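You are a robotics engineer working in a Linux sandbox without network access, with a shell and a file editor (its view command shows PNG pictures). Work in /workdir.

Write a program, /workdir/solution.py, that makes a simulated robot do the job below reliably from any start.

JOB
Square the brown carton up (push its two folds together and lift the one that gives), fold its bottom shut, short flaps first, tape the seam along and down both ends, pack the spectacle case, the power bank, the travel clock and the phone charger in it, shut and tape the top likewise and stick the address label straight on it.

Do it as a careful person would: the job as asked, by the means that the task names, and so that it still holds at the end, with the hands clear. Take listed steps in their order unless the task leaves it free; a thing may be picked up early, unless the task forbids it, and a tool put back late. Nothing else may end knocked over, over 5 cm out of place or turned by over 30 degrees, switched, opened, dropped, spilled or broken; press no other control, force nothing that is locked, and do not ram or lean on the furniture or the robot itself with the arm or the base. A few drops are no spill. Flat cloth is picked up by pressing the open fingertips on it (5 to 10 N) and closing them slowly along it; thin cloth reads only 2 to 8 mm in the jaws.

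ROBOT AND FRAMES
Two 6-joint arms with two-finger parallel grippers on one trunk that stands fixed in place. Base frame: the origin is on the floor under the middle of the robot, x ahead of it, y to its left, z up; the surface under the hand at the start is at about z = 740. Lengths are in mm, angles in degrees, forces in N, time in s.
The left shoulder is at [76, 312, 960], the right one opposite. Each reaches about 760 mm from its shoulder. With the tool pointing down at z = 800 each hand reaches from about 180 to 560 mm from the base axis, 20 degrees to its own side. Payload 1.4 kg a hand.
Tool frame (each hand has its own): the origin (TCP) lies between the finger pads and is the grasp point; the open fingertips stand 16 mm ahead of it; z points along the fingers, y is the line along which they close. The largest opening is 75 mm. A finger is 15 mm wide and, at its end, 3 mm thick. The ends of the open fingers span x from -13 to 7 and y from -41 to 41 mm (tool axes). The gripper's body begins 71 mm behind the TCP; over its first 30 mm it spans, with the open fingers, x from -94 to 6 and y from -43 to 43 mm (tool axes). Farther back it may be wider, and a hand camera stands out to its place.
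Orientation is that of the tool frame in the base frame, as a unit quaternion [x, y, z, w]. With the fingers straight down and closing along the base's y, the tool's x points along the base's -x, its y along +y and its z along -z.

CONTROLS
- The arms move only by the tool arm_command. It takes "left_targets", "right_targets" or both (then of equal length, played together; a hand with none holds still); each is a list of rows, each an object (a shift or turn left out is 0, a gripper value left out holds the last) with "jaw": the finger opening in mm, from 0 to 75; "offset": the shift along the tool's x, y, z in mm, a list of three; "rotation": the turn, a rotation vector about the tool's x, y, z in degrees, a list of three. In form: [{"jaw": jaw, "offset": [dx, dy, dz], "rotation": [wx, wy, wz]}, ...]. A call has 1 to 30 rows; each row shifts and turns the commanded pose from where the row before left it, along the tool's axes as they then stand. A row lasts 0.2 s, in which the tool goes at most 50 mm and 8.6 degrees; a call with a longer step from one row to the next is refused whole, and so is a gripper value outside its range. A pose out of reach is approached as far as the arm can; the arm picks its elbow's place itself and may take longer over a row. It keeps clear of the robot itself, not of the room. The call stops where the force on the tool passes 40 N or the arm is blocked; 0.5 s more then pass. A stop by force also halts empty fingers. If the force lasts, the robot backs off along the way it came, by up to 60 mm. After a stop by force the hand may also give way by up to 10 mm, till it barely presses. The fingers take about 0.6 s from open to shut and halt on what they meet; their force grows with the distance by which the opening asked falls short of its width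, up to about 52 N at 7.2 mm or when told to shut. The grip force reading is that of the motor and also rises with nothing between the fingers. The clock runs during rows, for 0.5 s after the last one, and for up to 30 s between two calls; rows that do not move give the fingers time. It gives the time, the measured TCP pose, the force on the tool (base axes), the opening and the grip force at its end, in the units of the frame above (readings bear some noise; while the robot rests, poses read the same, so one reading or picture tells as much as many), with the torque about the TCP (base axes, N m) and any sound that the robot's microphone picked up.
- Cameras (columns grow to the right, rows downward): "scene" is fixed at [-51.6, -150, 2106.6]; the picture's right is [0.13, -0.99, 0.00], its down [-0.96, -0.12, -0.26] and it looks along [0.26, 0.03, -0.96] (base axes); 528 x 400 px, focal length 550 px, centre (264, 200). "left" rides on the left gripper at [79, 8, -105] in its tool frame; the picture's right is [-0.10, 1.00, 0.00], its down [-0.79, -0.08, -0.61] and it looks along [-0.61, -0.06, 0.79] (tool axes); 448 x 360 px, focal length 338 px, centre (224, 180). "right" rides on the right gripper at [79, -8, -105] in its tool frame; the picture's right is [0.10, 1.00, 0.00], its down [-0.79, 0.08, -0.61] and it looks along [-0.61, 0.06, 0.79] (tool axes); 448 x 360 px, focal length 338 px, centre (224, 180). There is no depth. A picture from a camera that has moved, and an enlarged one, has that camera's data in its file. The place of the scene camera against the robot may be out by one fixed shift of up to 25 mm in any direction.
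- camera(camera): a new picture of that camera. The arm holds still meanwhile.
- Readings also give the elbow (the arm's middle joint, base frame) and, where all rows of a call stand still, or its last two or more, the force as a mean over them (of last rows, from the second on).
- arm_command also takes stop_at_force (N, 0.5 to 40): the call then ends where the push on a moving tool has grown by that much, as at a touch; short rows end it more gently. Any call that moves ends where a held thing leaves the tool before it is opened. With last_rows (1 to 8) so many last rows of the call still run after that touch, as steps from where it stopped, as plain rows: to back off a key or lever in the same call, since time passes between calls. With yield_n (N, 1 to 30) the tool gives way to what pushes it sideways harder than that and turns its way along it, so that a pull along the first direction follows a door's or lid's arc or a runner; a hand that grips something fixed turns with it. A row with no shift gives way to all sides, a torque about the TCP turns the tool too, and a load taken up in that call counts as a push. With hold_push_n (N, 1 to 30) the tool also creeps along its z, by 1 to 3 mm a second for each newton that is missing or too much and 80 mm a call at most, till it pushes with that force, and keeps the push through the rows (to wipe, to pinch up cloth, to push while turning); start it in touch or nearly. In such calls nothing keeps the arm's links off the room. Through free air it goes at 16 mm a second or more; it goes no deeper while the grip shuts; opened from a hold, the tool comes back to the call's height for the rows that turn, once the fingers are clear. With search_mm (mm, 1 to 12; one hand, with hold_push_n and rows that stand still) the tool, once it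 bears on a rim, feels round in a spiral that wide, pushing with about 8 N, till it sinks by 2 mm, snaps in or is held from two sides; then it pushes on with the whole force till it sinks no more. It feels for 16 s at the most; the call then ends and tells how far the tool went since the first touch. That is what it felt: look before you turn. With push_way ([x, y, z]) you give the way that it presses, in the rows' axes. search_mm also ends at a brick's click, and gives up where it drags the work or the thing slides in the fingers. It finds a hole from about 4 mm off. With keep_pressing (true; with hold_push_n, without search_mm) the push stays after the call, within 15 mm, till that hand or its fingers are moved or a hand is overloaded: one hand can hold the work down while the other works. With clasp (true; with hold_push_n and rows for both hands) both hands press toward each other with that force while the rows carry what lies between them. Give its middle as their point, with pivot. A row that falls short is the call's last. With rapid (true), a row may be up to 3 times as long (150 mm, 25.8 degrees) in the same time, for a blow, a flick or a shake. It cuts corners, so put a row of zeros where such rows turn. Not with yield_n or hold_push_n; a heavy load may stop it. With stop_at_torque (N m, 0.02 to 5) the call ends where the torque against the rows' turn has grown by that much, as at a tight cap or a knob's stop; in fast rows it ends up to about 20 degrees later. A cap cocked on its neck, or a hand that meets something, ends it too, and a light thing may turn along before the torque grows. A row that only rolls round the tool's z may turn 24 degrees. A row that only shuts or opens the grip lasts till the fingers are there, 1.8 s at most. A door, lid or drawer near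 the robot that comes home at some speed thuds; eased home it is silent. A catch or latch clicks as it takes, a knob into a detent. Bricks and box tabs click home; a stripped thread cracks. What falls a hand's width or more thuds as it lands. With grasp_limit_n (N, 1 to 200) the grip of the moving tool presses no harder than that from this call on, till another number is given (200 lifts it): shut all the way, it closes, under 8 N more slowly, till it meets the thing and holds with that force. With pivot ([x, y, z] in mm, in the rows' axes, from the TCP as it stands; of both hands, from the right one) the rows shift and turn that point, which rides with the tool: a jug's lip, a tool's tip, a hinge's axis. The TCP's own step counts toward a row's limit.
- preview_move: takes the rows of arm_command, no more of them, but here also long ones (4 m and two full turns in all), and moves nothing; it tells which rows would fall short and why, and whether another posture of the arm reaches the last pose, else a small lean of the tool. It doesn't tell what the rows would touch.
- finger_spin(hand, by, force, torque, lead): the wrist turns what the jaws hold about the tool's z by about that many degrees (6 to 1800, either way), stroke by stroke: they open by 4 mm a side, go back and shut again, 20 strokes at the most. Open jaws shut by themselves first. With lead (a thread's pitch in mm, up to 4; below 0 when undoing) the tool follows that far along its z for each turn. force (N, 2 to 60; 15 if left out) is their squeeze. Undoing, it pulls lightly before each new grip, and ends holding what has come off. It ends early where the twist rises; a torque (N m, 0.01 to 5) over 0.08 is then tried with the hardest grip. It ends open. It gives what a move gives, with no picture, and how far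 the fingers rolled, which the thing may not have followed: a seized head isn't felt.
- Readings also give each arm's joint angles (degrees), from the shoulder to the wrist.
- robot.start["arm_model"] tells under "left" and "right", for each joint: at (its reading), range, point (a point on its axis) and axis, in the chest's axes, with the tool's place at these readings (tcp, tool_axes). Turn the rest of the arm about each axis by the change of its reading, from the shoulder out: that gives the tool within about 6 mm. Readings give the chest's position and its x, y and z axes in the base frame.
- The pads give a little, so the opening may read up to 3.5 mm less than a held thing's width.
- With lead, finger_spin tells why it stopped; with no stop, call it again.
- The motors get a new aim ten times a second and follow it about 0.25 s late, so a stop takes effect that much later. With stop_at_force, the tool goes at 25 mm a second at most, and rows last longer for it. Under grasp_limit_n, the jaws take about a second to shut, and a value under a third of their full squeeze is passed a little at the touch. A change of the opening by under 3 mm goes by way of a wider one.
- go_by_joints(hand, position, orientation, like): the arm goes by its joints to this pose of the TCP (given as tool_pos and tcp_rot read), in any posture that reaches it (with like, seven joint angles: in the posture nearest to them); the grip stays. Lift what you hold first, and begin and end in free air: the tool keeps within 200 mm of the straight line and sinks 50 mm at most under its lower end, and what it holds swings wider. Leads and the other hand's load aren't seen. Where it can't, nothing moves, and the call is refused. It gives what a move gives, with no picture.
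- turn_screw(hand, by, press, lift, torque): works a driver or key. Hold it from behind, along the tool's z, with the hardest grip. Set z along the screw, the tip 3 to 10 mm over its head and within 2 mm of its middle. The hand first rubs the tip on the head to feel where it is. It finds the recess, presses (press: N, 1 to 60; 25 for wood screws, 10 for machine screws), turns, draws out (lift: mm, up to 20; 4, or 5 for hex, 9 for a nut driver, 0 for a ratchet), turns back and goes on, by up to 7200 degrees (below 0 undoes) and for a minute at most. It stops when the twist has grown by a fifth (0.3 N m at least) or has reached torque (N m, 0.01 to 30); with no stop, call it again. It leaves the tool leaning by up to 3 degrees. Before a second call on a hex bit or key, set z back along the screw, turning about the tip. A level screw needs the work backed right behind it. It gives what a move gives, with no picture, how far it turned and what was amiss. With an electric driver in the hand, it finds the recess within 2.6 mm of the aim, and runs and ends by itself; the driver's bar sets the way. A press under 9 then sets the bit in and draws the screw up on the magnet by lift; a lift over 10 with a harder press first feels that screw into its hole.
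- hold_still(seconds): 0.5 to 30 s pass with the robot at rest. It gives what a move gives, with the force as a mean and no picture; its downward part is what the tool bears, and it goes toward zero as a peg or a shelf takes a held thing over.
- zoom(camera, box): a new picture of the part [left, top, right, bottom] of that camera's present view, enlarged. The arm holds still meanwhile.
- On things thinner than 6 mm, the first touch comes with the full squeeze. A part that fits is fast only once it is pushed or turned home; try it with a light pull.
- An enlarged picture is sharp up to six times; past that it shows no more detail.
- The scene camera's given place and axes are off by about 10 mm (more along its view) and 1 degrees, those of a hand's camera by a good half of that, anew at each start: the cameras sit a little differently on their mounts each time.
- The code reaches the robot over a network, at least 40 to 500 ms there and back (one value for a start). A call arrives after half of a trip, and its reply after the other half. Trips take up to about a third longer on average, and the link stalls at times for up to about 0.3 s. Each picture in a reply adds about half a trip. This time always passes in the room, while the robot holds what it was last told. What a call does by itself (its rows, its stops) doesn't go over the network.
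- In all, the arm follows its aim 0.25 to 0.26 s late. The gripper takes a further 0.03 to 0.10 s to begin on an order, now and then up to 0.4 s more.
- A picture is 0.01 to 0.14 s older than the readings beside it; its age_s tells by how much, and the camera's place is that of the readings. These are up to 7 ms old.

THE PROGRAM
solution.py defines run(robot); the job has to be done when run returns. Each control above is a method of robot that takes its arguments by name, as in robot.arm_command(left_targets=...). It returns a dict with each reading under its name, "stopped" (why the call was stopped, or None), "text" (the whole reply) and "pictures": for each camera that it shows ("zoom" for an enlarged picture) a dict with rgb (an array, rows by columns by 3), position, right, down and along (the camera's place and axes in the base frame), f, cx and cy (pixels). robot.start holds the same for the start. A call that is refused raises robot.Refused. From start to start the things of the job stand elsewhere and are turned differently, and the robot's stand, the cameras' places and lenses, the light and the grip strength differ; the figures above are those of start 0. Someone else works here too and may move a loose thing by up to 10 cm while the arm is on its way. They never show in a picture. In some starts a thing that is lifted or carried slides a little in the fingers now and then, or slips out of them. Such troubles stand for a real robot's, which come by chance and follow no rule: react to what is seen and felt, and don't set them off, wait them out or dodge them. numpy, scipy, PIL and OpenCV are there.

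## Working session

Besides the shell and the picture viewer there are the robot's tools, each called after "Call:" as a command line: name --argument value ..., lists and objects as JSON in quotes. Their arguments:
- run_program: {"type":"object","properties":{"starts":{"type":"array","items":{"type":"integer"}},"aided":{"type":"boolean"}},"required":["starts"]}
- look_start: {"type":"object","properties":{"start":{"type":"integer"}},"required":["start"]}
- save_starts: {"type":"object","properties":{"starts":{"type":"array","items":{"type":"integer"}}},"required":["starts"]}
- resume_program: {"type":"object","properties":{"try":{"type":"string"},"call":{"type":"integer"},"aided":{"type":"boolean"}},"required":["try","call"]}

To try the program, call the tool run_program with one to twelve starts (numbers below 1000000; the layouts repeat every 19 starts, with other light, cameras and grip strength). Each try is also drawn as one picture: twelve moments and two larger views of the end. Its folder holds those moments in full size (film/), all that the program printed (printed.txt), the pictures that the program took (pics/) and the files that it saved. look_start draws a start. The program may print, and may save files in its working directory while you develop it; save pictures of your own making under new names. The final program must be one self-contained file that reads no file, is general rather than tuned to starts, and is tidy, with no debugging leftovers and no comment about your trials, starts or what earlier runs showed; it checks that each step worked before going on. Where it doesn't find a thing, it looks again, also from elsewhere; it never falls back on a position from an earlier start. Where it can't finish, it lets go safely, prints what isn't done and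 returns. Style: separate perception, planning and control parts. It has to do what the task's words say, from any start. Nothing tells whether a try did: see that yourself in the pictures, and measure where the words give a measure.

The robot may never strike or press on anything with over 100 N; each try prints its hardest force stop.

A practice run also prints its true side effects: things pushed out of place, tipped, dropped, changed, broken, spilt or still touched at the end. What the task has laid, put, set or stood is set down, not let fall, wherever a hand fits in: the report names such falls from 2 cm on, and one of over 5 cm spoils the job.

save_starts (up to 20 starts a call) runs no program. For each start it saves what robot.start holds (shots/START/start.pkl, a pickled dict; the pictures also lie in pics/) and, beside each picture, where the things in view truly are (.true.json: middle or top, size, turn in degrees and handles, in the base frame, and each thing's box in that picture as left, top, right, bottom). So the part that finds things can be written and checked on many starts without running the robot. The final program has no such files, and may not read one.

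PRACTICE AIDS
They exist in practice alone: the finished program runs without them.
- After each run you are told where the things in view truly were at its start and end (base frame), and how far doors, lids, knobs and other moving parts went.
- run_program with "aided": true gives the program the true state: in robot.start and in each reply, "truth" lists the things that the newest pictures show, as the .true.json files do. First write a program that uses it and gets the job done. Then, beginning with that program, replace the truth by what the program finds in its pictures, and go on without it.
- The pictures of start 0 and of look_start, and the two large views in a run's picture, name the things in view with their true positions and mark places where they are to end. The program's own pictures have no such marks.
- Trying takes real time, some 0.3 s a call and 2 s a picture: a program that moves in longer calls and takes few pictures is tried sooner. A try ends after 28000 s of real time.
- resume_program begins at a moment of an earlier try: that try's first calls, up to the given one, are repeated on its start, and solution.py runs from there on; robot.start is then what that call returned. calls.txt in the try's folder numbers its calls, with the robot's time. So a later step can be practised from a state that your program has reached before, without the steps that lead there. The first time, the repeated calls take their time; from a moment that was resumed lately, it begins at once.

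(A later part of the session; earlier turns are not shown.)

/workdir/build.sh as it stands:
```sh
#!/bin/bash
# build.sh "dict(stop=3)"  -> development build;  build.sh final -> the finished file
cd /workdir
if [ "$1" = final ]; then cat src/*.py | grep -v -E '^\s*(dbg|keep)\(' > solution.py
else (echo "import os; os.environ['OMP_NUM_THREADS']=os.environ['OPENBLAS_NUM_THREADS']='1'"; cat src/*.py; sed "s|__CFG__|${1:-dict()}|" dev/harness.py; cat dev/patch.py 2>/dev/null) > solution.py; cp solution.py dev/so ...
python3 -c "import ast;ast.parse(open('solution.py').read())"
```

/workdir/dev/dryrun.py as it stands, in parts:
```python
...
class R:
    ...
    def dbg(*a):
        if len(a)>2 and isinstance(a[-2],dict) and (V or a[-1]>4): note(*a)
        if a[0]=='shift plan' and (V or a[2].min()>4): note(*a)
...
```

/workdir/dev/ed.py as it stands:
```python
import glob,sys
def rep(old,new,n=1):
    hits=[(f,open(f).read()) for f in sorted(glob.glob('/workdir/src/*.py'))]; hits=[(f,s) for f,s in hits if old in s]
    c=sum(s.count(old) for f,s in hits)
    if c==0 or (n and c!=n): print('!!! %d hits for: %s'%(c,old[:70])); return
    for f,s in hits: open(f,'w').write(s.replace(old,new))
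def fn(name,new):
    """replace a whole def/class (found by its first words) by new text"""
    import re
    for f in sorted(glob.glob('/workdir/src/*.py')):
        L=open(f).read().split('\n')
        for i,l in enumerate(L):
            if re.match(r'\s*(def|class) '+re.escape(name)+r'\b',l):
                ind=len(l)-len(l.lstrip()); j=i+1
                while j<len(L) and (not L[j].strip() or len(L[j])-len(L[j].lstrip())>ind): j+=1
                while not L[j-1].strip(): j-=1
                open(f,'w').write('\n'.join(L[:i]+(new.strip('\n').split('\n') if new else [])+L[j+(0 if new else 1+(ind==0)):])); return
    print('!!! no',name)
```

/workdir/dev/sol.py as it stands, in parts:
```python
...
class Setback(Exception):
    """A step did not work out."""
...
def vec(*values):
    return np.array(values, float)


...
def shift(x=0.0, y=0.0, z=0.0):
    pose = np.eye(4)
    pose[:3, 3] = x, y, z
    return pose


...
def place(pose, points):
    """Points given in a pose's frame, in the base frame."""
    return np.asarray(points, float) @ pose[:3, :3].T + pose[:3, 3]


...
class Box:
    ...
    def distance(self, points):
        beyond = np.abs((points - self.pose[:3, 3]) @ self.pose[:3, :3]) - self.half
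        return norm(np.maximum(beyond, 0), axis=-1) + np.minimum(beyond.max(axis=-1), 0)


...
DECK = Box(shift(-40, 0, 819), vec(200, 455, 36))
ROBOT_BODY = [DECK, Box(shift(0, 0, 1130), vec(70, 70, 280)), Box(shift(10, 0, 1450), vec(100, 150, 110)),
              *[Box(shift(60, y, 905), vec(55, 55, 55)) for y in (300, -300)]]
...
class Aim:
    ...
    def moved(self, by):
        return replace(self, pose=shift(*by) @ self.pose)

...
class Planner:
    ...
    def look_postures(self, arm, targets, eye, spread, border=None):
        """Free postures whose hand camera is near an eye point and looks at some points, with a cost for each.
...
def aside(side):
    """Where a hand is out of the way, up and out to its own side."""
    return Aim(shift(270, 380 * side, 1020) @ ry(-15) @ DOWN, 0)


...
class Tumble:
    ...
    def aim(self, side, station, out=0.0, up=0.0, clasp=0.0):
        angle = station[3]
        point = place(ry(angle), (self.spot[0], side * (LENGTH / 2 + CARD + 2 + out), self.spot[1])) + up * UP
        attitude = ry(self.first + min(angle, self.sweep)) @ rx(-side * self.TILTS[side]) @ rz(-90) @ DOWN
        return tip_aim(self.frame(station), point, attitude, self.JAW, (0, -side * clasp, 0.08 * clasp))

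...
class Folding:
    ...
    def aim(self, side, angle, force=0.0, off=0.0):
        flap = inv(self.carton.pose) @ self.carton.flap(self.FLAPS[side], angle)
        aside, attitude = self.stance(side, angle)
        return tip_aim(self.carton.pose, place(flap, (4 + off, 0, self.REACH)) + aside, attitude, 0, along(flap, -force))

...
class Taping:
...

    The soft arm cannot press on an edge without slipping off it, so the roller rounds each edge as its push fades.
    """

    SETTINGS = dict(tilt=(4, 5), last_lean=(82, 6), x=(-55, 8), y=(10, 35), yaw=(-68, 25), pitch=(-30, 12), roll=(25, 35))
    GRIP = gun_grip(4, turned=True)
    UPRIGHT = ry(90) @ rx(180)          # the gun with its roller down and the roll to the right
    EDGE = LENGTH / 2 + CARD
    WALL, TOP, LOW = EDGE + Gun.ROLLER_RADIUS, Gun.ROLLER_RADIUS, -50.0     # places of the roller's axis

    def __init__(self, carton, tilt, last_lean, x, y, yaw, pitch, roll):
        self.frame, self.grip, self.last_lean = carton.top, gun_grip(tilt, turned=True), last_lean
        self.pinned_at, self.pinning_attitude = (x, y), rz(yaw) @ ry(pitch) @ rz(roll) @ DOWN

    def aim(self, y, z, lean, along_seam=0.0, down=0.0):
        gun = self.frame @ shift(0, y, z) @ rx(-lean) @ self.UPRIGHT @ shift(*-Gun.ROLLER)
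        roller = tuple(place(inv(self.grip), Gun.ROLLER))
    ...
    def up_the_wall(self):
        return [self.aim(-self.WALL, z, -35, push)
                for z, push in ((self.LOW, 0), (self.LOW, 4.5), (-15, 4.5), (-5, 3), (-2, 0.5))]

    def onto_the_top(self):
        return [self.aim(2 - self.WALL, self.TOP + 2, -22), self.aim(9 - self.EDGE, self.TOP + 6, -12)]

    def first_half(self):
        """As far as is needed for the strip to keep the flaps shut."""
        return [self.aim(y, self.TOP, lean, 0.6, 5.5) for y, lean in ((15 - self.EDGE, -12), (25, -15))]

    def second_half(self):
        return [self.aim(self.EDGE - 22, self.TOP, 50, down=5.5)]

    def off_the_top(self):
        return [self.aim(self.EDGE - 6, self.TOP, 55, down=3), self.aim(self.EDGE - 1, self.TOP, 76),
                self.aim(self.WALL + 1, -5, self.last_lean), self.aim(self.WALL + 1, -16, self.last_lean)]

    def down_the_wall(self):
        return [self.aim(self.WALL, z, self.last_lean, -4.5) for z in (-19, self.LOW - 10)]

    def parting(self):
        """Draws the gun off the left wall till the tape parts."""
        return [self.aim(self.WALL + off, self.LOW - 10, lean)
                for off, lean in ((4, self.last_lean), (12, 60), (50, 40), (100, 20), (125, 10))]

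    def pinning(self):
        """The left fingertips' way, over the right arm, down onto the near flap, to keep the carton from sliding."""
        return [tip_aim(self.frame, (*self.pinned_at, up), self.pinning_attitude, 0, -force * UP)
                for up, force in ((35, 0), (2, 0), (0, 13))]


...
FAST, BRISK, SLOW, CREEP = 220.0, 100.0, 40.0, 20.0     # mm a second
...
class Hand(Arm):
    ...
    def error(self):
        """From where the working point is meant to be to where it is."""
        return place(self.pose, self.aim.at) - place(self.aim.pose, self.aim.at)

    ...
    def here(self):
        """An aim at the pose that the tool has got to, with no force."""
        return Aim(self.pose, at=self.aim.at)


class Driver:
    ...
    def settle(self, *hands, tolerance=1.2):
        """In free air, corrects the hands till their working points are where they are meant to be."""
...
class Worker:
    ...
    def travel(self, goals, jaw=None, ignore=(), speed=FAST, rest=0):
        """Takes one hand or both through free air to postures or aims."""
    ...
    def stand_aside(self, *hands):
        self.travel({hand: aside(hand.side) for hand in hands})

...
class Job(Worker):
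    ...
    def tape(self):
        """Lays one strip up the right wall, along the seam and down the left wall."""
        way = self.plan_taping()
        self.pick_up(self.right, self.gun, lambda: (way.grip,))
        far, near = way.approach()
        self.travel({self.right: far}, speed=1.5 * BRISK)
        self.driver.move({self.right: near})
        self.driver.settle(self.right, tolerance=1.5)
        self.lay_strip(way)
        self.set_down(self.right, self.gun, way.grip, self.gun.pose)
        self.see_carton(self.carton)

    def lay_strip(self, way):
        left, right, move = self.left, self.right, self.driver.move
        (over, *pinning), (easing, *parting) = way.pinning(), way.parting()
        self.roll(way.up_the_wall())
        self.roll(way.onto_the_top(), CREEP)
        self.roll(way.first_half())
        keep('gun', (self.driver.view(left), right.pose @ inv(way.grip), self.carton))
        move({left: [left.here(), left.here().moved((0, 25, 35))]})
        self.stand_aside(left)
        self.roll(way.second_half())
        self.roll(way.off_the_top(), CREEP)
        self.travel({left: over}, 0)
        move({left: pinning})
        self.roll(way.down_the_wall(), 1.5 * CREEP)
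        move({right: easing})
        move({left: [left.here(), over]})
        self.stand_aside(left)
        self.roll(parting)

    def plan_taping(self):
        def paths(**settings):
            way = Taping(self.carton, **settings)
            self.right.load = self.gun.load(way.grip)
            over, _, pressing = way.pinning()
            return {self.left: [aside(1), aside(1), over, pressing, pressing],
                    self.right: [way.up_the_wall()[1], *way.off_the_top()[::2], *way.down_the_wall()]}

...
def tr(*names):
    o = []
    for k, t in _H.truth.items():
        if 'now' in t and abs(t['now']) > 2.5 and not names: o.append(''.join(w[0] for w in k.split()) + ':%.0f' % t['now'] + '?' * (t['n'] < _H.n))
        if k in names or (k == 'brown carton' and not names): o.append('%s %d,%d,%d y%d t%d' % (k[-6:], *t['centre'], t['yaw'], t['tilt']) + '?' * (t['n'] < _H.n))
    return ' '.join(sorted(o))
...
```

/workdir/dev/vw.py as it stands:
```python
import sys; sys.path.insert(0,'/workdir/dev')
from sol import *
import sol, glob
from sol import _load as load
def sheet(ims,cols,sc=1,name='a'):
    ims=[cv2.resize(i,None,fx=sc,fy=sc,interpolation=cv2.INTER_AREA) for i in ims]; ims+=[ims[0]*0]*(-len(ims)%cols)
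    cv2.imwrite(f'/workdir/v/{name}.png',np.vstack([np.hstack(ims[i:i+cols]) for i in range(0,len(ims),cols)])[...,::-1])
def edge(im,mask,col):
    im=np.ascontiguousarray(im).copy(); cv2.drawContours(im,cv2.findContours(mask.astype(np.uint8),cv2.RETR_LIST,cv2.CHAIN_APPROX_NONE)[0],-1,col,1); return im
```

```bash
cd /workdir && grep '^#' runs/089_start9/log.txt | grep -E 'aim|roll|settled|strain' | cut -d' ' -f2- | sed 's/  */ /g' | sed 's/ d \[.*\]//; s/ F \[[^]]*\]//; s/\(lean [-0-9.]*\) [-0-9.]*/\1/; s/bbf.*carton//' | awk 'NR<2 || NR%2==0 || / [sr]+( |$)/' | cut -c1-100
```

```text
468 strain 
472 aim [-134.4 -50. ] is [ 1.4 -136.1 -49.4] lean -34.8 
474 aim [-128.4 -50. ] is [ -0.3 -128.9 -49.5] lean -34.7 
476 aim [-125.4 -50. ] is [ 2.4 -126.7 -47.7] lean -34.6 
478 aim [-125.4 -50. ] is [ 1.8 -126. -47.8] lean -34.6 
479 aim [-125.4 -50. ] is [ 2.1 -125.8 -47.2] lean -34.7 r
480 aim [-125.4 -46.1] is [ 0. -125.8 -46.2] lean -34.8 
482 aim [-125.4 -38.3] is [ -0.2 -125.4 -38.8] lean -34.9 
483 aim [-125.4 -34.4] is [ -0.7 -125. -35.7] lean -35.1 r
484 aim [-125.4 -30.6] is [ -1.1 -125.1 -31.9] lean -34.9 
486 aim [-125.4 -22.8] is [ -1. -125.2 -24.1] lean -34.9 
488 aim [-125.4 -15. ] is [ -0.7 -125. -15.6] lean -34.8 r
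490 aim [-125.4 -8.3] is [ -1.1 -124.9 -10.2] lean -34.9 
492 aim [-125.4 -3.5] is [ -1.1 -124.9 -5.6] lean -34.8 
494 aim [-125. 1.2] is [ 0. -125.2 -0.4] lean -32.1 
496 aim [-124.2 7.6] is [ -2.3 -120.8 5.2] lean -27.5 
498 aim [-123.4 14. ] is [ -3. -120.9 12. ] lean -22.3 
500 aim [-115.8 15.6] is [ -2.2 -114.9 12.3] lean -18.1 
502 aim [-108.2 17.2] is [ -2.8 -107. 13. ] lean -14.0 
506 settled [-0.4 1.4 -1.7]
507 aim [-103.2 16.8] is [ -2. -103.4 12.5] lean -11.8 r
508 aim [-102. 15.6] is [ -0.5 -103.2 13.2] lean -11.7 
510 aim [-99.6 13.2] is [ 3.2 -100.3 13.7] lean -12.0 
512 roll [ 3.1 28.3 14.3] [3.1 3.3 2.3] rrr  476,-126,792 y-90 t90? fbf:90? ftf:90 lbf:90? ltf:90 lw
516 aim [32.8 12. ] is [ 1.6 38. 13.6] lean -8.4 r
518 aim [40.6 12. ] is [ 1.1 46.2 13. ] lean -0.8 
520 aim [48.4 12. ] is [ 1. 51.1 12.4] lean 7.4 
522 aim [56.2 12. ] is [ 0. 56.8 11.2] lean 15.4 r
524 aim [64.1 12. ] is [-0.9 63.3 11.3] lean 23.5 
526 aim [71.9 12. ] is [-2.2 66.5 10.8] lean 32.0 
528 aim [79.7 12. ] is [-2.5 72.3 9.8] lean 40.1 
529 aim [83.6 12. ] is [-2.3 77.5 10.2] lean 43.7 r
530 aim [87.5 12. ] is [-3.1 81.1 9.6] lean 47.6 
532 aim [94.6 12. ] is [-2.9 90.8 8.7] lean 51.9 
533 aim [97.8 12. ] is [-1.7 94.2 9.1] lean 53.0 r
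534 aim [101. 12.] is [-2.3 97.9 8.8] lean 53.5 
536 aim [107.4 12. ] is [ -1.9 106.4 8.9] lean 55.2 
538 aim [109.1 12. ] is [ -2. 117.1 3.2] lean 59.9 
540 aim [110.7 12. ] is [ -1.1 116.4 2.4] lean 66.9 
542 aim [112.4 12. ] is [ -2.4 111.3 8.6] lean 75.4 
544 aim [117.1 6.3] is [ -4.4 116.4 2.7] lean 77.5 
546 aim [121.7 0.7] is [ -3.2 121.2 0.2] lean 79.6 
548 aim [126.4 -5. ] is [ -3.3 124.3 -5.6] lean 82.4 
550 aim [126.4 -12.3] is [ -3.8 126.3 -11.7] lean 82.0 
554 aim [126.2 -16.8] is [ -5.1 125.4 -18.6] lean 81.7 
555 aim [125.9 -17.5] is [ -5.8 125.7 -18.6] lean 81.5 r
556 aim [125.7 -18.2] is [ -4.9 126.2 -24. ] lean 81.5 
558 aim [125.4 -22.7] is [ -4.1 127. -26.1] lean 81.4 
560 aim [125.4 -30.2] is [ -4.6 127.3 -29.6] lean 82.0 r
562 aim [125.4 -37.6] is [ -5. 126.8 -37. ] lean 82.1 
564 aim [125.4 -45.1] is [ -5. 126.9 -44.1] lean 82.2 
566 aim [125.4 -52.5] is [ -5.3 126.7 -52.2] lean 82.2 r
568 aim [125.4 -60. ] is [ -5.4 126.6 -60.1] lean 82.1 
569 aim [126.4 -60. ] is [ -7. 126.4 -59.6] lean 83.2 sr
570 aim [127.4 -60. ] is [ -7.6 126. -61.1] lean 83.5 
572 aim [129.4 -60. ] is [ -7. 124.1 -62.6] lean 83.9 
575 roll [ 1.7 248.8 -64.2] [ 1.7 -1.6 -4.2] s  476,-126,792 y-90 t90? fbf:90? ftf:90 lbf:90? ltf:90
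```

```bash
cd /workdir && cat src/50_planning.py && cat dev/dryrun.py | head -70 && grep -h DONE runs/0{58,64,70,76,82,83}_start9/log.txt | cut -c1-70
```

```text
# ======================================================================================================
# PLANNING
# ======================================================================================================

def sphere_gaps(centres, radii, other_centres, other_radii):
    """The smallest gap between two sets of spheres, for each posture."""
    squares = ((centres ** 2).sum(axis=-1)[..., :, None] + (other_centres ** 2).sum(axis=-1)[..., None, :]
               - 2 * centres @ np.swapaxes(other_centres, -1, -2))
    return (np.sqrt(np.maximum(squares, 0)) - radii[:, None] - other_radii).min(axis=(-1, -2))


class Planner:
    """Knows what stands in the room, rates postures and finds ways between them."""

    FINGERTIPS = 4      # the first spheres of a hand

    def __init__(self, arms, rng):
        self.arms, self.rng = arms, rng
        self.obstacles = {'robot': ROBOT_BODY, 'table': [Box(shift(600, 0, TABLE - 100), vec(600, 1500, 100))],
                          'unseen sides': [Box(shift(0, y, 1000), vec(1500, 200, 900)) for y in (760, -1050)]}

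    def other(self, arm):
        return self.arms[arm is self.arms[0]]

    def room_gap(self, arm, joints, jaw=None, ignore=(), touching=()):
        """Gap to the obstacles and to the arm itself. The fingertips and the load may meet those `touching`."""
        centres, radii = arm.spheres(joints, jaw)
        upper = len(radii) - len(UPPER_ARM_SPHERES)
        hand = upper - len(FOREARM_SPHERES) - len(WRIST_SPHERES)
        gap = sphere_gaps(centres[..., :hand, :], radii[:hand], centres[..., upper:, :], radii[upper:]) - 10
        moving = np.arange(upper + 4)
        passive = np.r_[self.FINGERTIPS:hand - len(arm.load.spheres), hand:upper + 4]
        for name, boxes in self.obstacles.items():
            if name not in ignore:
                which = passive if name in touching else moving
                for box in boxes:
                    gap = np.minimum(gap, (box.distance(centres[..., which, :]) - radii[which]).min(axis=-1))
        return gap

    def arm_gap(self, arm, joints, jaw=None, other_joints=None, other_jaw=None):
        other = self.other(arm)
        theirs = other.spheres(other.joints if other_joints is None else other_joints, other_jaw)
        return sphere_gaps(*arm.spheres(joints, jaw), *theirs) - 4

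    def gap(self, arm, joints, jaw=None, ignore=()):
        return np.minimum(self.room_gap(arm, joints, jaw, ignore), self.arm_gap(arm, joints, jaw))

    def guard_gap(self, commands, jaws):
        """The gap that the robot's own guard sees round the commanded arms, to its body and to one another."""
        spheres = [arm.spheres(own, jaws.get(arm), as_read=True) for arm, own in commands.items()]
        gaps = [(box.distance(centres[..., :-3, :]) - radii[:-3]).min()
                for centres, radii in spheres[:len(jaws)] for box in ROBOT_BODY]
        return min(gaps + [sphere_gaps(*one, *other).min() for one, other in combinations(spheres, 2)])

    def strain(self, paths, ignore=(), touching=(), alone=False):
        """A cost for following aims, given for one arm or for both: 0 with room to spare all round."""
        cost, joints, commands, jaws = 0.0, {}, {}, {}
        for arm, aims in paths.items():
            joints[arm] = arm.solve(np.array([aim.pose for aim in aims]))
            jaws[arm] = max(arm.width if aim.jaw is None else aim.jaw for aim in aims)
            effort = arm.effort_for(joints[arm], [aim.force for aim in aims], aims[0].at)
            commands[arm] = arm.commands_for(joints[arm], effort)
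            margin = min(arm.margin(joints[arm]).min(), arm.margin(commands[arm] + arm.offsets).min() + 2)
            gap = self.room_gap(arm, joints[arm], jaws[arm], ignore, touching).min()
            cost += max(8 - margin, 0) ** 2 / 8 + 10 * max(3 - margin, 0) + shortfall(gap, 12)
        if not alone:
            arm = next(iter(paths))
            other = self.other(arm)
            commands.setdefault(other, other.command)
            cost += shortfall(self.arm_gap(arm, joints[arm], jaws[arm], joints.get(other), jaws.get(other)).min(), 16)
        gap = self.guard_gap(commands, jaws)
        return cost + shortfall(gap, 16) + 3 * max(8 - gap, 0)

    def best(self, paths_for, settings, penalty=None, **allowances):
        """Chooses the settings of a movement, each given as name: (usual value, spread), for the least strain."""
        usual, spread = np.array(list(settings.values()), float).T

        def chosen(away):
            return dict(zip(settings, usual + away * spread))

        def cost(away):
            return ((away ** 2 + away ** 4).sum() + (penalty(**chosen(away)) if penalty else 0)
                    + self.strain(paths_for(**chosen(away)), **allowances))

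        away, least = descend(cost, 0 * usual, 1, 20 * len(usual) + 20, self.rng, enough=0.3)
        if least > 0.5:
            polished = minimize(cost, away, method='BFGS', options=dict(maxiter=14, eps=0.01))
            away, least = polished.x, polished.fun
        return chosen(away), least

    def look_postures(self, arm, targets, eye, spread, border=None):
        """Free postures whose hand camera is near an eye point and looks at some points, with a cost for each.

        With a border (a value of y) the arm keeps to its side of that instead of minding the other arm.
        """
        eyes = eye + spread * self.rng.normal(size=(1500, 3))
        towards = targets.mean(axis=0) - eyes
        cameras = facing(eyes, towards, self.rng.normal(size=eyes.shape)) @ rx(self.rng.uniform(-17, -6, len(eyes)))
        joints = arm.solve(cameras @ inv(arm.camera))
        good = np.flatnonzero((arm.margin(joints) > 5) & (norm(towards, axis=1) > 200))[:150]
        centres, radii = arm.spheres(joints[good], OPEN)
        aside = (self.arm_gap(arm, joints[good], OPEN) if border is None
                 else (arm.side * (centres[..., 1] - border) - radii).min(axis=-1))
        good = good[(aside > 20) & (self.room_gap(arm, joints[good], OPEN) > 28)]
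        local = (targets - eyes[good, None]) @ cameras[good, :3, :3]
        out, down = np.abs(local[..., 0] / local[..., 2]), local[..., 1] / local[..., 2]
        past_fingers = (down < np.maximum(out - 0.5, -0.2)) | (out < 0.2) & (down < 0.33)
        unseen = 1 - (past_fingers & (out < 0.62) & (down > -0.5)).mean(axis=1)
        return joints[good], norm(eyes[good] - eye, axis=1) + 0.4 * norm(joints[good] - arm.joints, axis=1) + 200 * unseen

    def look_posture(self, arm, targets, eye, border=None):
        for spread in (35, 70, 120, 200):
            joints, costs = self.look_postures(arm, np.atleast_2d(targets), eye, spread, border)
            if len(joints) >= 10:
                return joints[costs.argmin()]
        raise Setback(f'the {arm.name} camera has no place to look from')

    def varied_look_postures(self, arm, target, count):
        """Postures that look at a target and differ as much as can be, in a short round trip."""
        pool = np.vstack([self.look_postures(arm, target + 40 * self.rng.normal(size=(1, 3)),
                                             vec(300, 200 * arm.side, 1050), 130, -40)[0] for _ in range(8)])
        chosen = [arm.joints]
        for _ in range(count):
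            chosen.append(pool[cdist(pool, chosen).min(axis=1).argmax()])
        tour = [chosen.pop(0)]
        while chosen:
            tour.append(chosen.pop(cdist(tour[-1:], chosen).argmin()))
        return tour[1:]

    def free_together(self, goals, jaw):
        """Whether both arms can go straight to their goals at the same time."""
        shares = np.linspace(0, 1, 40)[:, None]
        (arm, own), (other, theirs) = [(arm, arm.joints + shares * (goal - arm.joints)) for arm, goal in goals.items()]
        gaps = (self.room_gap(arm, own, jaw), self.room_gap(other, theirs, jaw), self.arm_gap(arm, own, jaw, theirs, jaw))
        return all(gap.min() > min(20, gap[0] - 1, gap[-1] - 1) for gap in gaps)

    def route(self, arm, goal, jaw=None, ignore=()):
        """Postures to pass on the way to a goal, by a road map whose links are tested as they are needed."""
        ends = np.array([arm.joints, goal])
        end_gaps = self.gap(arm, ends, jaw, ignore)
        if end_gaps[1] < -12 or arm.margin(goal) < -1:
            raise Setback(f'the {arm.name} arm cannot take the pose that is needed')

        def free(joints, wanted):
            needed = np.minimum(wanted, (end_gaps - 2 + wanted / 60 * cdist(joints, ends)).min(axis=1))
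            return self.gap(arm, joints, jaw, ignore) > needed

        for count, spread, wanted in ((0, 0, 22), (60, 20, 22), (120, 35, 15), (200, 25, 8), (250, 50, 4)):
            shares = np.clip(self.rng.uniform(-0.3, 1.3, (count, 1)), 0, 1)
            scatter = spread * self.rng.random((count, 1)) * self.rng.normal(size=(count, 6))
            nodes = ends[0] + shares * (ends[1] - ends[0]) + scatter
            nodes = np.vstack([ends, nodes[(arm.margin(nodes) > 3) & free(nodes, wanted)] if count else nodes])
            lengths = cdist(nodes, nodes) ** 1.1 + 15
            tested = set()
            for _ in range(1 + 2 * count):
                _, before = dijkstra(lengths, indices=1, return_predecessors=True)
                if before[0] < 0:
                    break
                way = [0]
                while way[-1] != 1:
                    way.append(before[way[-1]])
                for a, b in zip(way, way[1:]):
                    steps = int(norm(nodes[a] - nodes[b]) / 3) + 2
                    if (a, b) not in tested and not free(np.linspace(nodes[a], nodes[b], steps), wanted).all():
                        lengths[a, b] = lengths[b, a] = 0
                        break
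                    tested.add((a, b))
                else:
                    return list(nodes[way[1:]])
        raise Setback(f'the {arm.name} arm finds no free way')


# dryrun.py [-v] layouts : kinematic run with perfect perception
import sys; sys.path.insert(0,'/workdir/dev')
from vw import *
V='-v' in sys.argv
def truth(st):
    T={}
    for f in glob.glob(f'/workdir/shots/{st}/pics/*.true.json')+glob.glob(f'/workdir/shots/{st}/*.true.json'):
        d=json.load(open(f))
        for t in (d if isinstance(d,list) else d['things']): T[t['name']]=t
    return T
class R:
    Refused=KeyError
def dry(st):
    T=truth(st); r=R(); r.start=pickle.load(open(f'/workdir/shots/{st}/start.pkl','rb')); job=Job(r); d=job.driver; P=job.planner; out=[]; cur=['']
    def note(*a): out.append(f'{cur[0]}:'+' '.join(map(sol._f,a)))
    def dbg(*a):
        if len(a)>2 and isinstance(a[-2],dict) and (V or a[-1]>4): note(*a)
        if a[0]=='shift plan' and (V or a[2].min()>4): note(*a)
    sol.dbg=dbg; sol.keep=lambda *a:0
    worst={}
    def play(tracks,rest=0):
        for aims in zip(*tracks.values()):
            for h,a in zip(tracks,aims):
                h.command=h.command_for(a); h.read=h.goal-sag(h.side,h.goal,h.effort)
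                if a.jaw is not None: h.width=h.jaw=a.jaw
            for h in tracks:
                o=P.other(h); q=h.goal+h.effort/STIFFNESS
                for k,v in (('lim',min(h.margin(q),h.margin(h.goal))),('arm',min(P.arm_gap(h,q,None,o.goal+o.effort/STIFFNESS),P.arm_gap(h,h.goal))),('body',P.room_gap(h,q,None,set(P.obstacles)-{'robot'}))):
                    if v<0: worst[cur[0],h.name[0],k]=min(worst.get((cur[0],h.name[0],k),0),v)
    d.play=play; d.get_in_step=lambda h:0; d.wait=lambda s:0; d.view=lambda h:None; d.settle=lambda *a,**k:0
    def grip(h,o): h.width=o or want[0]; h.aim=replace(h.aim,jaw=None); want[0]=0; return h.width
    d.grip=grip; want=[0]
    def spot(th,*a,**k): want[0]=(th.width-1.5)*(th is not job.feeder); job.note(th); return True
    job.spot=spot
    sol.find_carton=lambda e,*a,**k:(e,1)
    if 'patch_dry' in globals(): patch_dry(job)
    c=T['brown carton inside']; yaw=c['yaw']+90; F=on_table(*c['top'][:2],yaw)@shift(45,0); job.note(Carton(*place(F,(0,-75,0))[:2],yaw))
    for th in job.items+[job.feeder]:
        t=T.get(th.name) or dict(centre=(230,330),yaw=0); th.pose=on_table(*t['centre'][:2],t['yaw']+90); job.note(th)
    t=T.get('red tape gun'); job.gun.pose=(on_table(*t['centre'][:2],t['yaw']) if t else F@shift(38,-398)@rz(5))@shift(141.5,-51); job.note(job.gun); job.gun_home=job.gun.pose
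    l=T['carton leaflet']['centre']; job.leaflet=Box(facing((l[0]-18,l[1],883),(-cos(21),0,sin(21)),(0,0,1)),vec(168,235,2))
    job.table=TableTop.__new__(TableTop); job.table.outline=np.array([[(x,y)] for x,y in ((l[0]-400,l[1]-540),(l[0],l[1]-540),(l[0],l[1]+580),(l[0]-400,l[1]+580))],np.float32)
    P.obstacles['leaflet']=[job.leaflet]; P.obstacles['unseen back']=[Box(shift(job.leaflet.pose[0,3]+210,0,1000),vec(100,1500,900))]
    job.lay_out(); t0=time.process_time()
    for k,(name,step) in list(enumerate(job.steps()))[2:int(os.environ.get('STOP',99))]:
        if str(k) in os.environ.get('SKIP','').split(','):
            if k in (8,18): job.note(replace(job.carton,flaps=(90,)*4))
            continue
        cur[0]=k
        try: step()
        except Setback as e:
            note('FAIL',e,[f.name for f in traceback.extract_tb(e.__traceback__)][1:],traceback.extract_tb(e.__traceback__)[1].lineno); break
    print(f'== {st} flat {F[0,3]:.0f},{F[1,3]:.0f}/{yaw:.0f} st {job.station[0]:.0f} cpu {time.process_time()-t0:.0f}',' '.join(f'{a}{b}-{c}{v:.0f}' for (a,b,c),v in worst.items()))
    for o in out: print('   ',o[:230])
if os.path.exists('/workdir/dev/drypatch.py'): exec(open('/workdir/dev/drypatch.py').read())
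for st in [a for a in sys.argv[1:] if a[0]!='-']: dry(int(st))
# 42 DONE 0 clock 76.0 real 62.9 cpu 3.6
# 58 DONE 1 clock 95.0 real 86.1 cpu 7.4
# 72 DONE 2 clock 121.9 real 113.9 cpu 8.4
# 122 DONE 4 clock 220.0 real 64.7 cpu 2.1
# 183 DONE 8 clock 393.3 real 73.5 cpu 8.2
# 249 DONE 9 clock 520.7 real 224.0 cpu 14.6
# 233 DONE 10 clock 539.7 real 151.9 cpu 7.5
# 244 DONE 11 clock 584.6 real 191.8 cpu 15.2
# 253 DONE 12 clock 607.7 real 208.7 cpu 15.4
# 410 DONE 15 clock 925.8 real 159.4 cpu 10.1
# 426 DONE 16 clock 966.1 real 190.5 cpu 14.5
# 443 DONE 17 clock 1009.6 real 224.1 cpu 19.7
# 451 DONE 18 clock 1022.5 real 233.7 cpu 19.9
# 492 DONE 19 clock 1138.7 real 226.1 cpu 5.4
# 518 DONE 20 clock 1208.3 real 291.3 cpu 7.5
# 537 DONE 21 clock 1232.4 real 306.6 cpu 7.7
```

```bash
cd /workdir && cat src/45_finding.py && sed -n 1,30p src/10_geometry.py
```

```text
# Colours as (log red/green, log blue/green) less those of the table top, which takes out each camera's cast.
COLOURS = {'table': (0, 0), 'card': (0.105, -0.125), 'grey': (-0.05, 0.07), 'white': (-0.11, 0.2),
           'orange': (0.25, -0.55), 'red': (0.95, 0.02), 'wine': (0.62, 0.3),
           'blue': (-0.55, 0.62), 'green': (-0.55, -0.18), 'dark wood': (0.38, 0.05)}


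def tints(rgb):
    """Log red/green, log blue/green and log brightness."""
    logs = np.log(np.asarray(rgb, np.float32) + 4)
    return np.stack([logs[..., 0] - logs[..., 1], logs[..., 2] - logs[..., 1], logs[..., 1]], axis=-1)


def sampled(image, pixels):
    return cv2.remap(image, *np.moveaxis(pixels.astype(np.float32), -1, 0), cv2.INTER_LINEAR)


def table_grid(step=10):
    return np.stack(np.meshgrid(np.arange(100, 800, step), np.arange(-950, 550, step), TABLE, indexing='ij'),
                    axis=-1)[:, :, 0]


def table_tint(views):
    """The colour of the table top in one camera's views: that of the brighter part of what lies at its height."""
    grid = table_grid()[20:45, 30:115]
    seen = np.vstack([tints(sampled(view.rgb, view.pixels(grid)))[view.shows(grid)] for view in views])
    warm = seen[seen[:, 0] - seen[:, 1] > np.percentile(seen[:, 0] - seen[:, 1], 20)]
    return np.median(warm[warm[:, 2] > np.percentile(warm[:, 2], 75)], axis=0)


def filled(mask):
    """The mask with each of its patches made convex."""
    solid = np.zeros(mask.shape, np.uint8)
    for contour in cv2.findContours(mask.astype(np.uint8), cv2.RETR_EXTERNAL, cv2.CHAIN_APPROX_SIMPLE)[0]:
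        cv2.fillConvexPoly(solid, cv2.convexHull(contour), 1)
    return solid > 0


class Silhouette:
    """The part of a view that has certain colours, with points along its edge, their normals and which are sharp."""

    COARSE = 4

    def __init__(self, view, colours, behind=()):
        self.view = view
        self.hidden = view.hidden | grown(view.covered(behind), 4)
        mask = view.coloured(colours) & ~self.hidden
        mask = ~grown(~grown(~grown(~mask, 1), 3), 2)
        self.mask = mask if 'card' in colours else filled(mask)
        votes = (2.0 * self.mask - 1) * ~self.hidden
        self.votes = cv2.resize(votes, None, fx=1 / self.COARSE, fy=1 / self.COARSE, interpolation=cv2.INTER_AREA)
        self.points, self.normals, self.sharp = self._edge(grown(mask, 2) & ~grown(self.hidden, 4))

    def _edge(self, usable):
        usable[:4] = usable[-4:] = usable[:, :4] = usable[:, -4:] = False
        rows, columns = np.nonzero(self.mask & grown(~self.mask, 1) & usable)
        rows, columns = rows[(rows + columns // 2) % 2 == 0], columns[(rows + columns // 2) % 2 == 0]
        slopes = np.gradient(cv2.GaussianBlur(self.mask.astype(np.float32), (0, 0), 2.5))
        normals = -unit(np.column_stack([slopes[1][rows, columns], slopes[0][rows, columns]]))
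        points, sharp = np.column_stack([columns, rows]).astype(float), np.zeros(len(rows), bool)
        if len(points):
            steps = np.arange(-3.5, 4, 0.5)
            across = sampled(self.view.rgb.astype(np.float32), points[:, None] + steps[:, None] * normals[:, None])
            change = norm(across[:, 2:] - across[:, :-2], axis=2) ** 4 + 1e-6
            points += normals * (change @ steps[1:-1] / change.sum(axis=1))[:, None]
            sharp = np.abs(np.log((across[:, :4].mean(axis=1) + 4) / (across[:, -4:].mean(axis=1) + 4))).max(axis=1) > 0.09
        return points, normals, sharp

    def blobs(self, height, area):
        """Where, at a height, the patches lie that are not much smaller or larger than an area."""
        _, _, stats, centres = cv2.connectedComponentsWithStats(self.mask.astype(np.uint8))
        places = self.view.at_height(centres[1:], height)
        sizes = stats[1:, cv2.CC_STAT_AREA] * (self.view.local(places)[:, 2] / self.view.focal) ** 2
        return places[(sizes > 0.25 * area) & (sizes < 2.5 * area), :2]

    def overlap(self, solids):
        """The area of the solids' picture that has the colours, less that which has not."""
        canvas = np.zeros(self.votes.shape, np.uint8)
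        for corners in solids:
            pixels = (self.view.pixels(corners) + 0.5) / self.COARSE - 0.5
            cv2.fillConvexPoly(canvas, cv2.convexHull(np.round(16 * pixels).astype(np.int32)), 1, shift=4)
        return self.votes[canvas > 0].sum()

    def offsets(self, solids):
        """How far each edge point lies outside the solids' outline in mm, and whether it faces the same way."""
        offsets, alike = np.full(len(self.points), np.inf), np.zeros(len(self.points), bool)
        for corners in solids:
            pixels = self.view.pixels(corners)
            hull = pixels[cv2.convexHull(pixels.astype(np.float32), returnPoints=False)[:, 0]]
            normals = unit((np.roll(hull, -1, axis=0) - hull) @ [[0, -1], [1, 0]])
            outside = self.points @ normals.T - (hull * normals).sum(axis=1)
            own = outside.max(axis=1)
            alike = np.where(own < offsets, (normals[outside.argmax(axis=1)] * self.normals).sum(axis=1) > 0.8, alike)
            offsets = np.minimum(offsets, own)
        return offsets * norm(self.view.local(solids[0].mean(axis=0))) / self.view.focal, alike

    def support(self, solids):
        """Counts of the pixels on the solids' outline: those near an edge of the silhouette, and all in view."""
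        inside = self.view.covered(solids)
        outline = inside & grown(~inside, 1) & ~grown(self.hidden, 6)
        return (outline & grown(self.mask, 4) & grown(~self.mask, 4)).sum(), outline.sum()

    def tally(self, solids):
        """Counts of pixels: coloured and all within the solids' picture, then the same in a band round it."""
        inside = self.view.covered(solids)
        band = grown(inside, 9) & ~grown(inside, 2)
        return [(part & ~self.hidden & kind).sum() for part in (inside, band) for kind in (self.mask, True)]


def outline_quality(silhouettes, solids):
    """The share of the solids' outline in view along which the silhouettes have an edge."""
    supported, length = np.sum([silhouette.support(solids) for silhouette in silhouettes], axis=0)
    return supported / (length + 30)


def match_quality(silhouettes, solids):
    """1 where the solids just cover coloured patches with sharp edges, 0 or less where they have nothing to do with them."""
    coloured, inside, spilt, band = np.sum([silhouette.tally(solids) for silhouette in silhouettes], axis=0)
    sharp = np.concatenate([one.sharp[np.abs(one.offsets(solids)[0]) < 6] for one in silhouettes])
    return (coloured / (inside + 100) - spilt / (band + 20)) * min(sharp.sum() / (0.6 * len(sharp) + 5), 1)


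def fit_outline(silhouettes, solids_for, start, spread, scales=(8, 5, 3, 2, 1.5, 1.5)):
    """The values, near a start, for which the outline of the solids lies on the silhouettes' edges."""
    def residuals(values):
        solids = solids_for(values)
        offsets, alike = map(np.concatenate, zip(*[silhouette.offsets(solids) for silhouette in silhouettes]))
        return offsets, 0.1 * alike
    return robust_fit(residuals, vec(*start), vec(*spread), scales)


def find_thing(thing, views, behind=(), where=None):
    """The pose of a thing and how well it matches. `where` tells the places at which it may be."""
    silhouettes = [Silhouette(view, thing.colours, behind) for view in views]
    main = thing.parts[0]
    spots = np.vstack([silhouette.blobs(TABLE + main[:, 2].mean(), np.ptp(main, axis=0)[:2].prod())
                       for silhouette in silhouettes])
    spots = [spot for number, spot in enumerate(spots)
             if (where is None or where(spot)) and not (norm(spots[:number] - spot, axis=1) < 8).any()]

    def pose_for(values):
        return on_table(*values) @ shift(*-main.mean(axis=0)[:2])

    def solids_for(values):
        return thing.solids(pose_for(values))

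    def seeing(values):
        return [one for one in silhouettes if max(one.view.shows(part).mean() for part in solids_for(values)) > 0.25]

    starts = [] if thing.pose is None else [vec(*thing.solids()[0].mean(axis=0)[:2], heading(thing.pose))]
    for spot in spots:
        witnesses = seeing((*spot, 0))
        start = max(((*spot, yaw) for yaw in range(-thing.symmetry // 2, thing.symmetry // 2, 10)),
                    key=lambda values: sum(one.overlap(solids_for(values)) for one in witnesses))
        nearly_square = thing.size[0] < 1.3 * thing.size[1] and thing.symmetry > 90
        starts += [start + vec(0, 0, quarter) for quarter in (0, 90)[:1 + nearly_square]]
    best = None, 0.0
    for start in filter(seeing, starts):
        values = fit_outline(seeing(start), solids_for, start, (30, 30, 30))
        quality = match_quality(seeing(start), solids_for(values))
        if thing.pose is not None and start is starts[0] and abs(values[2] - start[2]) < 15:
            quality *= 1.2
        if quality > best[1]:
            best = pose_for(values), quality
    return best


def find_carton(expected, views, loose=(), roam=60):
    """The carton near where it is expected, and how well it matches. `loose` gives the spread of further values:
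    the angle between its walls, then those of its flaps."""
    silhouettes = [Silhouette(view, ('card', 'orange')) for view in views]
    start = vec(expected.x, expected.y, expected.yaw, expected.corner, *expected.flaps)

    def carton_for(values):
        x, y, yaw, corner, *flaps = np.r_[values, start[len(values):]]
        return replace(expected, x=x, y=y, yaw=yaw, corner=corner, flaps=tuple(flaps))

    shape = carton_for((0, 0, 0)).solids()

    def mismatch(values):
        solids = [place(shift(*values[:2]) @ rz(values[2]), corners) for corners in shape]
        return -sum(silhouette.overlap(solids) for silhouette in silhouettes)

    rough, _ = descend(mismatch, start[:3], vec(roam, roam, roam / 5), 250, np.random.default_rng(0))
    results = []
    for first in (start[:3], rough):
        values = fit_outline(silhouettes, lambda values: carton_for(values).solids(),
                             np.r_[first, start[3:3 + len(loose)]], (30, 30, 10, *loose), (14, 10, 7, 5, 3, 2, 1.5, 1.5))
        results.append((carton_for(values), outline_quality(silhouettes, carton_for(values).solids())))
    return max(results, key=lambda result: result[1])


class TableTop:
    """Where the table top is, as a convex outline round the places at which it was seen."""

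    def __init__(self, views, back):
        grid = table_grid()
        votes = sum((sampled(view.coloured(('table',)).astype(np.float32), view.pixels(grid)) - 0.6)
                    * view.shows(grid) for view in views)
        seen = grown(~grown(votes <= 0, 3), 3) & (grid[..., 0] < back)
        self.outline = cv2.convexHull(grid[seen][:, :2].astype(np.float32))
        self.back = back

    def room(self, points):
        """How far the outermost of some points is inside the table's edge."""
        return min(cv2.pointPolygonTest(self.outline, (float(x), float(y)), True) for x, y, *_ in points)

    def may_hold(self, spot):
        return self.room([(min(spot[0], self.back - 100), spot[1])]) > -25 and spot[0] < self.back + 150


"""Squares up a flat carton, shuts and tapes its bottom, packs it, shuts and tapes its top and labels it.

The parts, in order: geometry, models of the robot and the things, perception, planning, control, the job.
Lengths are in mm, angles in degrees, forces in N. A pose is a 4 x 4 matrix in the base frame.
"""
import re
from dataclasses import dataclass, field, replace
from itertools import combinations, product

import cv2
import numpy as np
from numpy.linalg import inv, norm
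from scipy.optimize import minimize
from scipy.sparse.csgraph import dijkstra
from scipy.spatial.distance import cdist
from scipy.spatial.transform import Rotation


class Setback(Exception):
    """A step did not work out."""


# ======================================================================================================
# GEOMETRY
# ======================================================================================================

def vec(*values):
    return np.array(values, float)
```

```bash
cd /workdir && python3 - <<'EOF'
import sys; sys.path.insert(0,'dev')
from ed import *
rep("Gun.ROLLER_RADIUS, -50.0 ", "Gun.ROLLER_RADIUS, -48.0 ")
rep("for z, push in ((self.LOW, 0), (self.LOW, 4.5), (-15, 4.5), (-5, 3), (-2, 0.5))]","for z, push in ((self.LOW, 0), (self.LOW, 4.5), (-34, 4.5), (-15, 4.5), (-5, 3), (-2, 0.5))]")
rep("self.aim(self.EDGE - 6, self.TOP, 55, down=3), self.aim(self.EDGE - 1, self.TOP, 76)","self.aim(self.EDGE - 9, self.TOP, 55, down=3), self.aim(self.EDGE - 3, self.TOP, 76)")
rep("for z in (-19, self.LOW - 10)]", "for z in (-19, -38, self.LOW - 8)]")
rep("self.aim(self.WALL + off, self.LOW - 10, lean)","self.aim(self.WALL + off, self.LOW - 8, lean)")
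rep("Box(shift(0, 0, 1130), vec(70, 70, 280))","Box(shift(0, 0, 1130), vec(48, 48, 280))")
rep("""(box.distance(centres[..., :-3, :]) - radii[:-3]).min()
""","""(box.distance(centres[..., :-3, :]) - radii[:-3]).min() - 6 * (box is DECK)
""")
fn('look_posture','''
    def look_posture(self, arm, targets, eye, border=None):
        joints, costs = np.zeros((0, 6)), np.zeros(0)
        for spread in (35, 70, 120, 200, 200, 300):
            more = self.look_postures(arm, np.atleast_2d(targets), eye, spread, border)
            joints, costs = np.vstack([joints, more[0]]), np.r_[costs, more[1]]
            if len(joints) >= (10 if spread < 200 else 1):
                return joints[costs.argmin()]
        raise Setback(f'the {arm.name} camera has no place to look from')
''')
fn('roll','''
    def roll(self, aims, speed=SLOW, laying=True):
        """Rolls the gun along a part of its way. The tape is heard to rip off the roll as it is laid, and to snap if it parts."""
        self.driver.sounds.clear()
        self.driver.move({self.right: aims}, speed, rest=1)
        dbg('roll', place(inv(self.carton.top), place(self.right.pose, self.right.aim.at)), self.right.error(), ''.join(s[0] for s in self.driver.sounds), tr())
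        if norm(self.right.error()) > 20:
            raise Setback('the roller left its way')
        if 'snap' in self.driver.sounds or (laying and 'rip' not in self.driver.sounds):
            raise Setback('the tape did not run on')
''')
fn('lay_strip','''
    def lay_strip(self, way):
        left, right, move = self.left, self.right, self.driver.move
        (over, *pinning), (easing, *parting) = way.pinning(), way.parting()
        move({right: way.up_the_wall()[:3]}, rest=1)
        self.roll(way.up_the_wall()[3:], 1.5 * CREEP)
        self.roll(way.onto_the_top(), 1.5 * CREEP, laying=False)
        self.driver.settle(right, tolerance=3)
        self.roll(way.first_half())
        move({left: [left.here(), left.here().moved((0, 25, 35))]})
        self.stand_aside(left)
        self.roll(way.second_half())
        self.roll(way.off_the_top(), CREEP, laying=False)
        self.travel({left: over}, 0)
        move({left: pinning})
        self.roll(way.down_the_wall()[:2], 1.5 * CREEP)
        move({right: way.down_the_wall()[2:]}, 1.5 * CREEP, rest=1)
        dbg('end', right.error(), self.driver.sounds)
        move({right: easing})
        move({left: [left.here(), over]})
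        self.stand_aside(left)
        move({right: parting})
        dbg('parted', right.error(), self.driver.sounds)
        if 'snap' not in self.driver.sounds:
            raise Setback('the tape did not part')
''')
rep("""            return {self.left: [aside(1), aside(1), over, pressing, pressing],
                    self.right: [way.up_the_wall()[1], *way.off_the_top()[::2], *way.down_the_wall()]}""",
"""            return {self.left: [aside(1), aside(1), over, pressing, pressing, pressing],
                    self.right: [way.up_the_wall()[1], *way.off_the_top()[::3], *way.down_the_wall()[::2], way.parting()[0]]}""")
EOF
./build.sh; (python3 dev/dryrun.py 0 1 2 3 4 5 6 7 8 9 > /tmp/d1.txt 2>&1 & python3 dev/dryrun.py 10 11 12 13 14 15 16 17 18 > /tmp/d2.txt 2>&1; wait); cat /tmp/d1.txt /tmp/d2.txt | sed 's/{[^}]*}//' | cut -c1-170
```

```text
== 0 flat 271,-113/5 st 405 cpu 35 
    5:tumble  73.3 l0J3=172 r7J4=84 pen17.9
    5:tumble  37.6 l1*J4=-85 pen20.2
    6:fold  10.0  pen6.1
    7:fold  56.7 r0J4=85 pen6.1
    9:FAIL the tape did not run on ['tape', 'lay_strip', 'roll'] 2055
== 1 flat 440,-245/0 st 415 cpu 9 
    3:FAIL the right arm cannot take the pose that is needed ['ready_gun', 'shift_gun', 'set_down', 'travel', 'route'] 1999
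Traceback (most recent call last):
  File "/workdir/dev/dryrun.py", line 56, in <module>
    for st in [a for a in sys.argv[1:] if a[0]!='-']: dry(int(st))
                                                      ~~~^^^^^^^^^
  File "/workdir/dev/dryrun.py", line 41, in dry
    l=T['carton leaflet']['centre']; job.leaflet=Box(facing((l[0]-18,l[1],883),(-cos(21),0,sin(21)),(0,0,1)),vec(168,235,2))
      ~^^^^^^^^^^^^^^^^^^
KeyError: 'carton leaflet'
== 10 flat 300,-230/2 st 400 cpu 28 
    6:fold  14.8 r0J4=84 pen11.4
    7:fold  41.7 r0J4=85 pen4.0
    9:FAIL the tape did not run on ['tape', 'lay_strip', 'roll'] 2055
== 11 flat 331,-158/-13 st 397 cpu 37 
    4:squaring  4.2 
    5:tumble  20.1  pen17.6
    5:tumble  24.9 l1*J4=-85 r7J4=85 pen14.5
    6:fold  9.9  pen5.3
    7:fold  41.0 r0J4=85 pen1.6
    9:FAIL the tape did not run on ['tape', 'lay_strip', 'roll'] 2055
== 12 flat 490,-195/0 st 420 cpu 4 
    3:FAIL the right arm cannot take the pose that is needed ['ready_gun', 'shift_gun', 'set_down', 'travel', 'route'] 1999
== 13 flat 465,-214/0 st 415 cpu 9 
    3:FAIL the right arm cannot take the pose that is needed ['ready_gun', 'shift_gun', 'set_down', 'travel', 'route'] 1999
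== 14 flat 305,-81/4 st 399 cpu 41 
    5:tumble  100.6 l0J3=172 l6s28:s label=3 l6s30:leaflet=1 r7J4=85 pen18.8
    5:tumble  31.6 l1*J4=-86 r7J4=83 pen20.2
    6:fold  11.3  pen7.4
    7:fold  39.5 r0J4=85 pen3.3
    9:FAIL the tape did not run on ['tape', 'lay_strip', 'roll'] 2055
== 15 flat 340,-245/0 st 404 cpu 10 
    3:FAIL the right arm cannot take the pose that is needed ['ready_gun', 'shift_gun', 'set_down', 'travel', 'route'] 1999
== 16 flat 340,-195/0 st 404 cpu 31 
    5:tumble  19.9  pen17.6
    5:tumble  26.0 l7J4=83 l1*J4=-85 pen20.2
    6:fold  9.9  pen5.7
    7:fold  52.6 r0J4=85 pen6.9
    9:FAIL the tape did not run on ['tape', 'lay_strip', 'roll'] 2055
Traceback (most recent call last):
  File "/workdir/dev/dryrun.py", line 56, in <module>
    for st in [a for a in sys.argv[1:] if a[0]!='-']: dry(int(st))
                                                      ~~~^^^^^^^^^
  File "/workdir/dev/dryrun.py", line 41, in dry
    l=T['carton leaflet']['centre']; job.leaflet=Box(facing((l[0]-18,l[1],883),(-cos(21),0,sin(21)),(0,0,1)),vec(168,235,2))
      ~^^^^^^^^^^^^^^^^^^
KeyError: 'carton leaflet'
```

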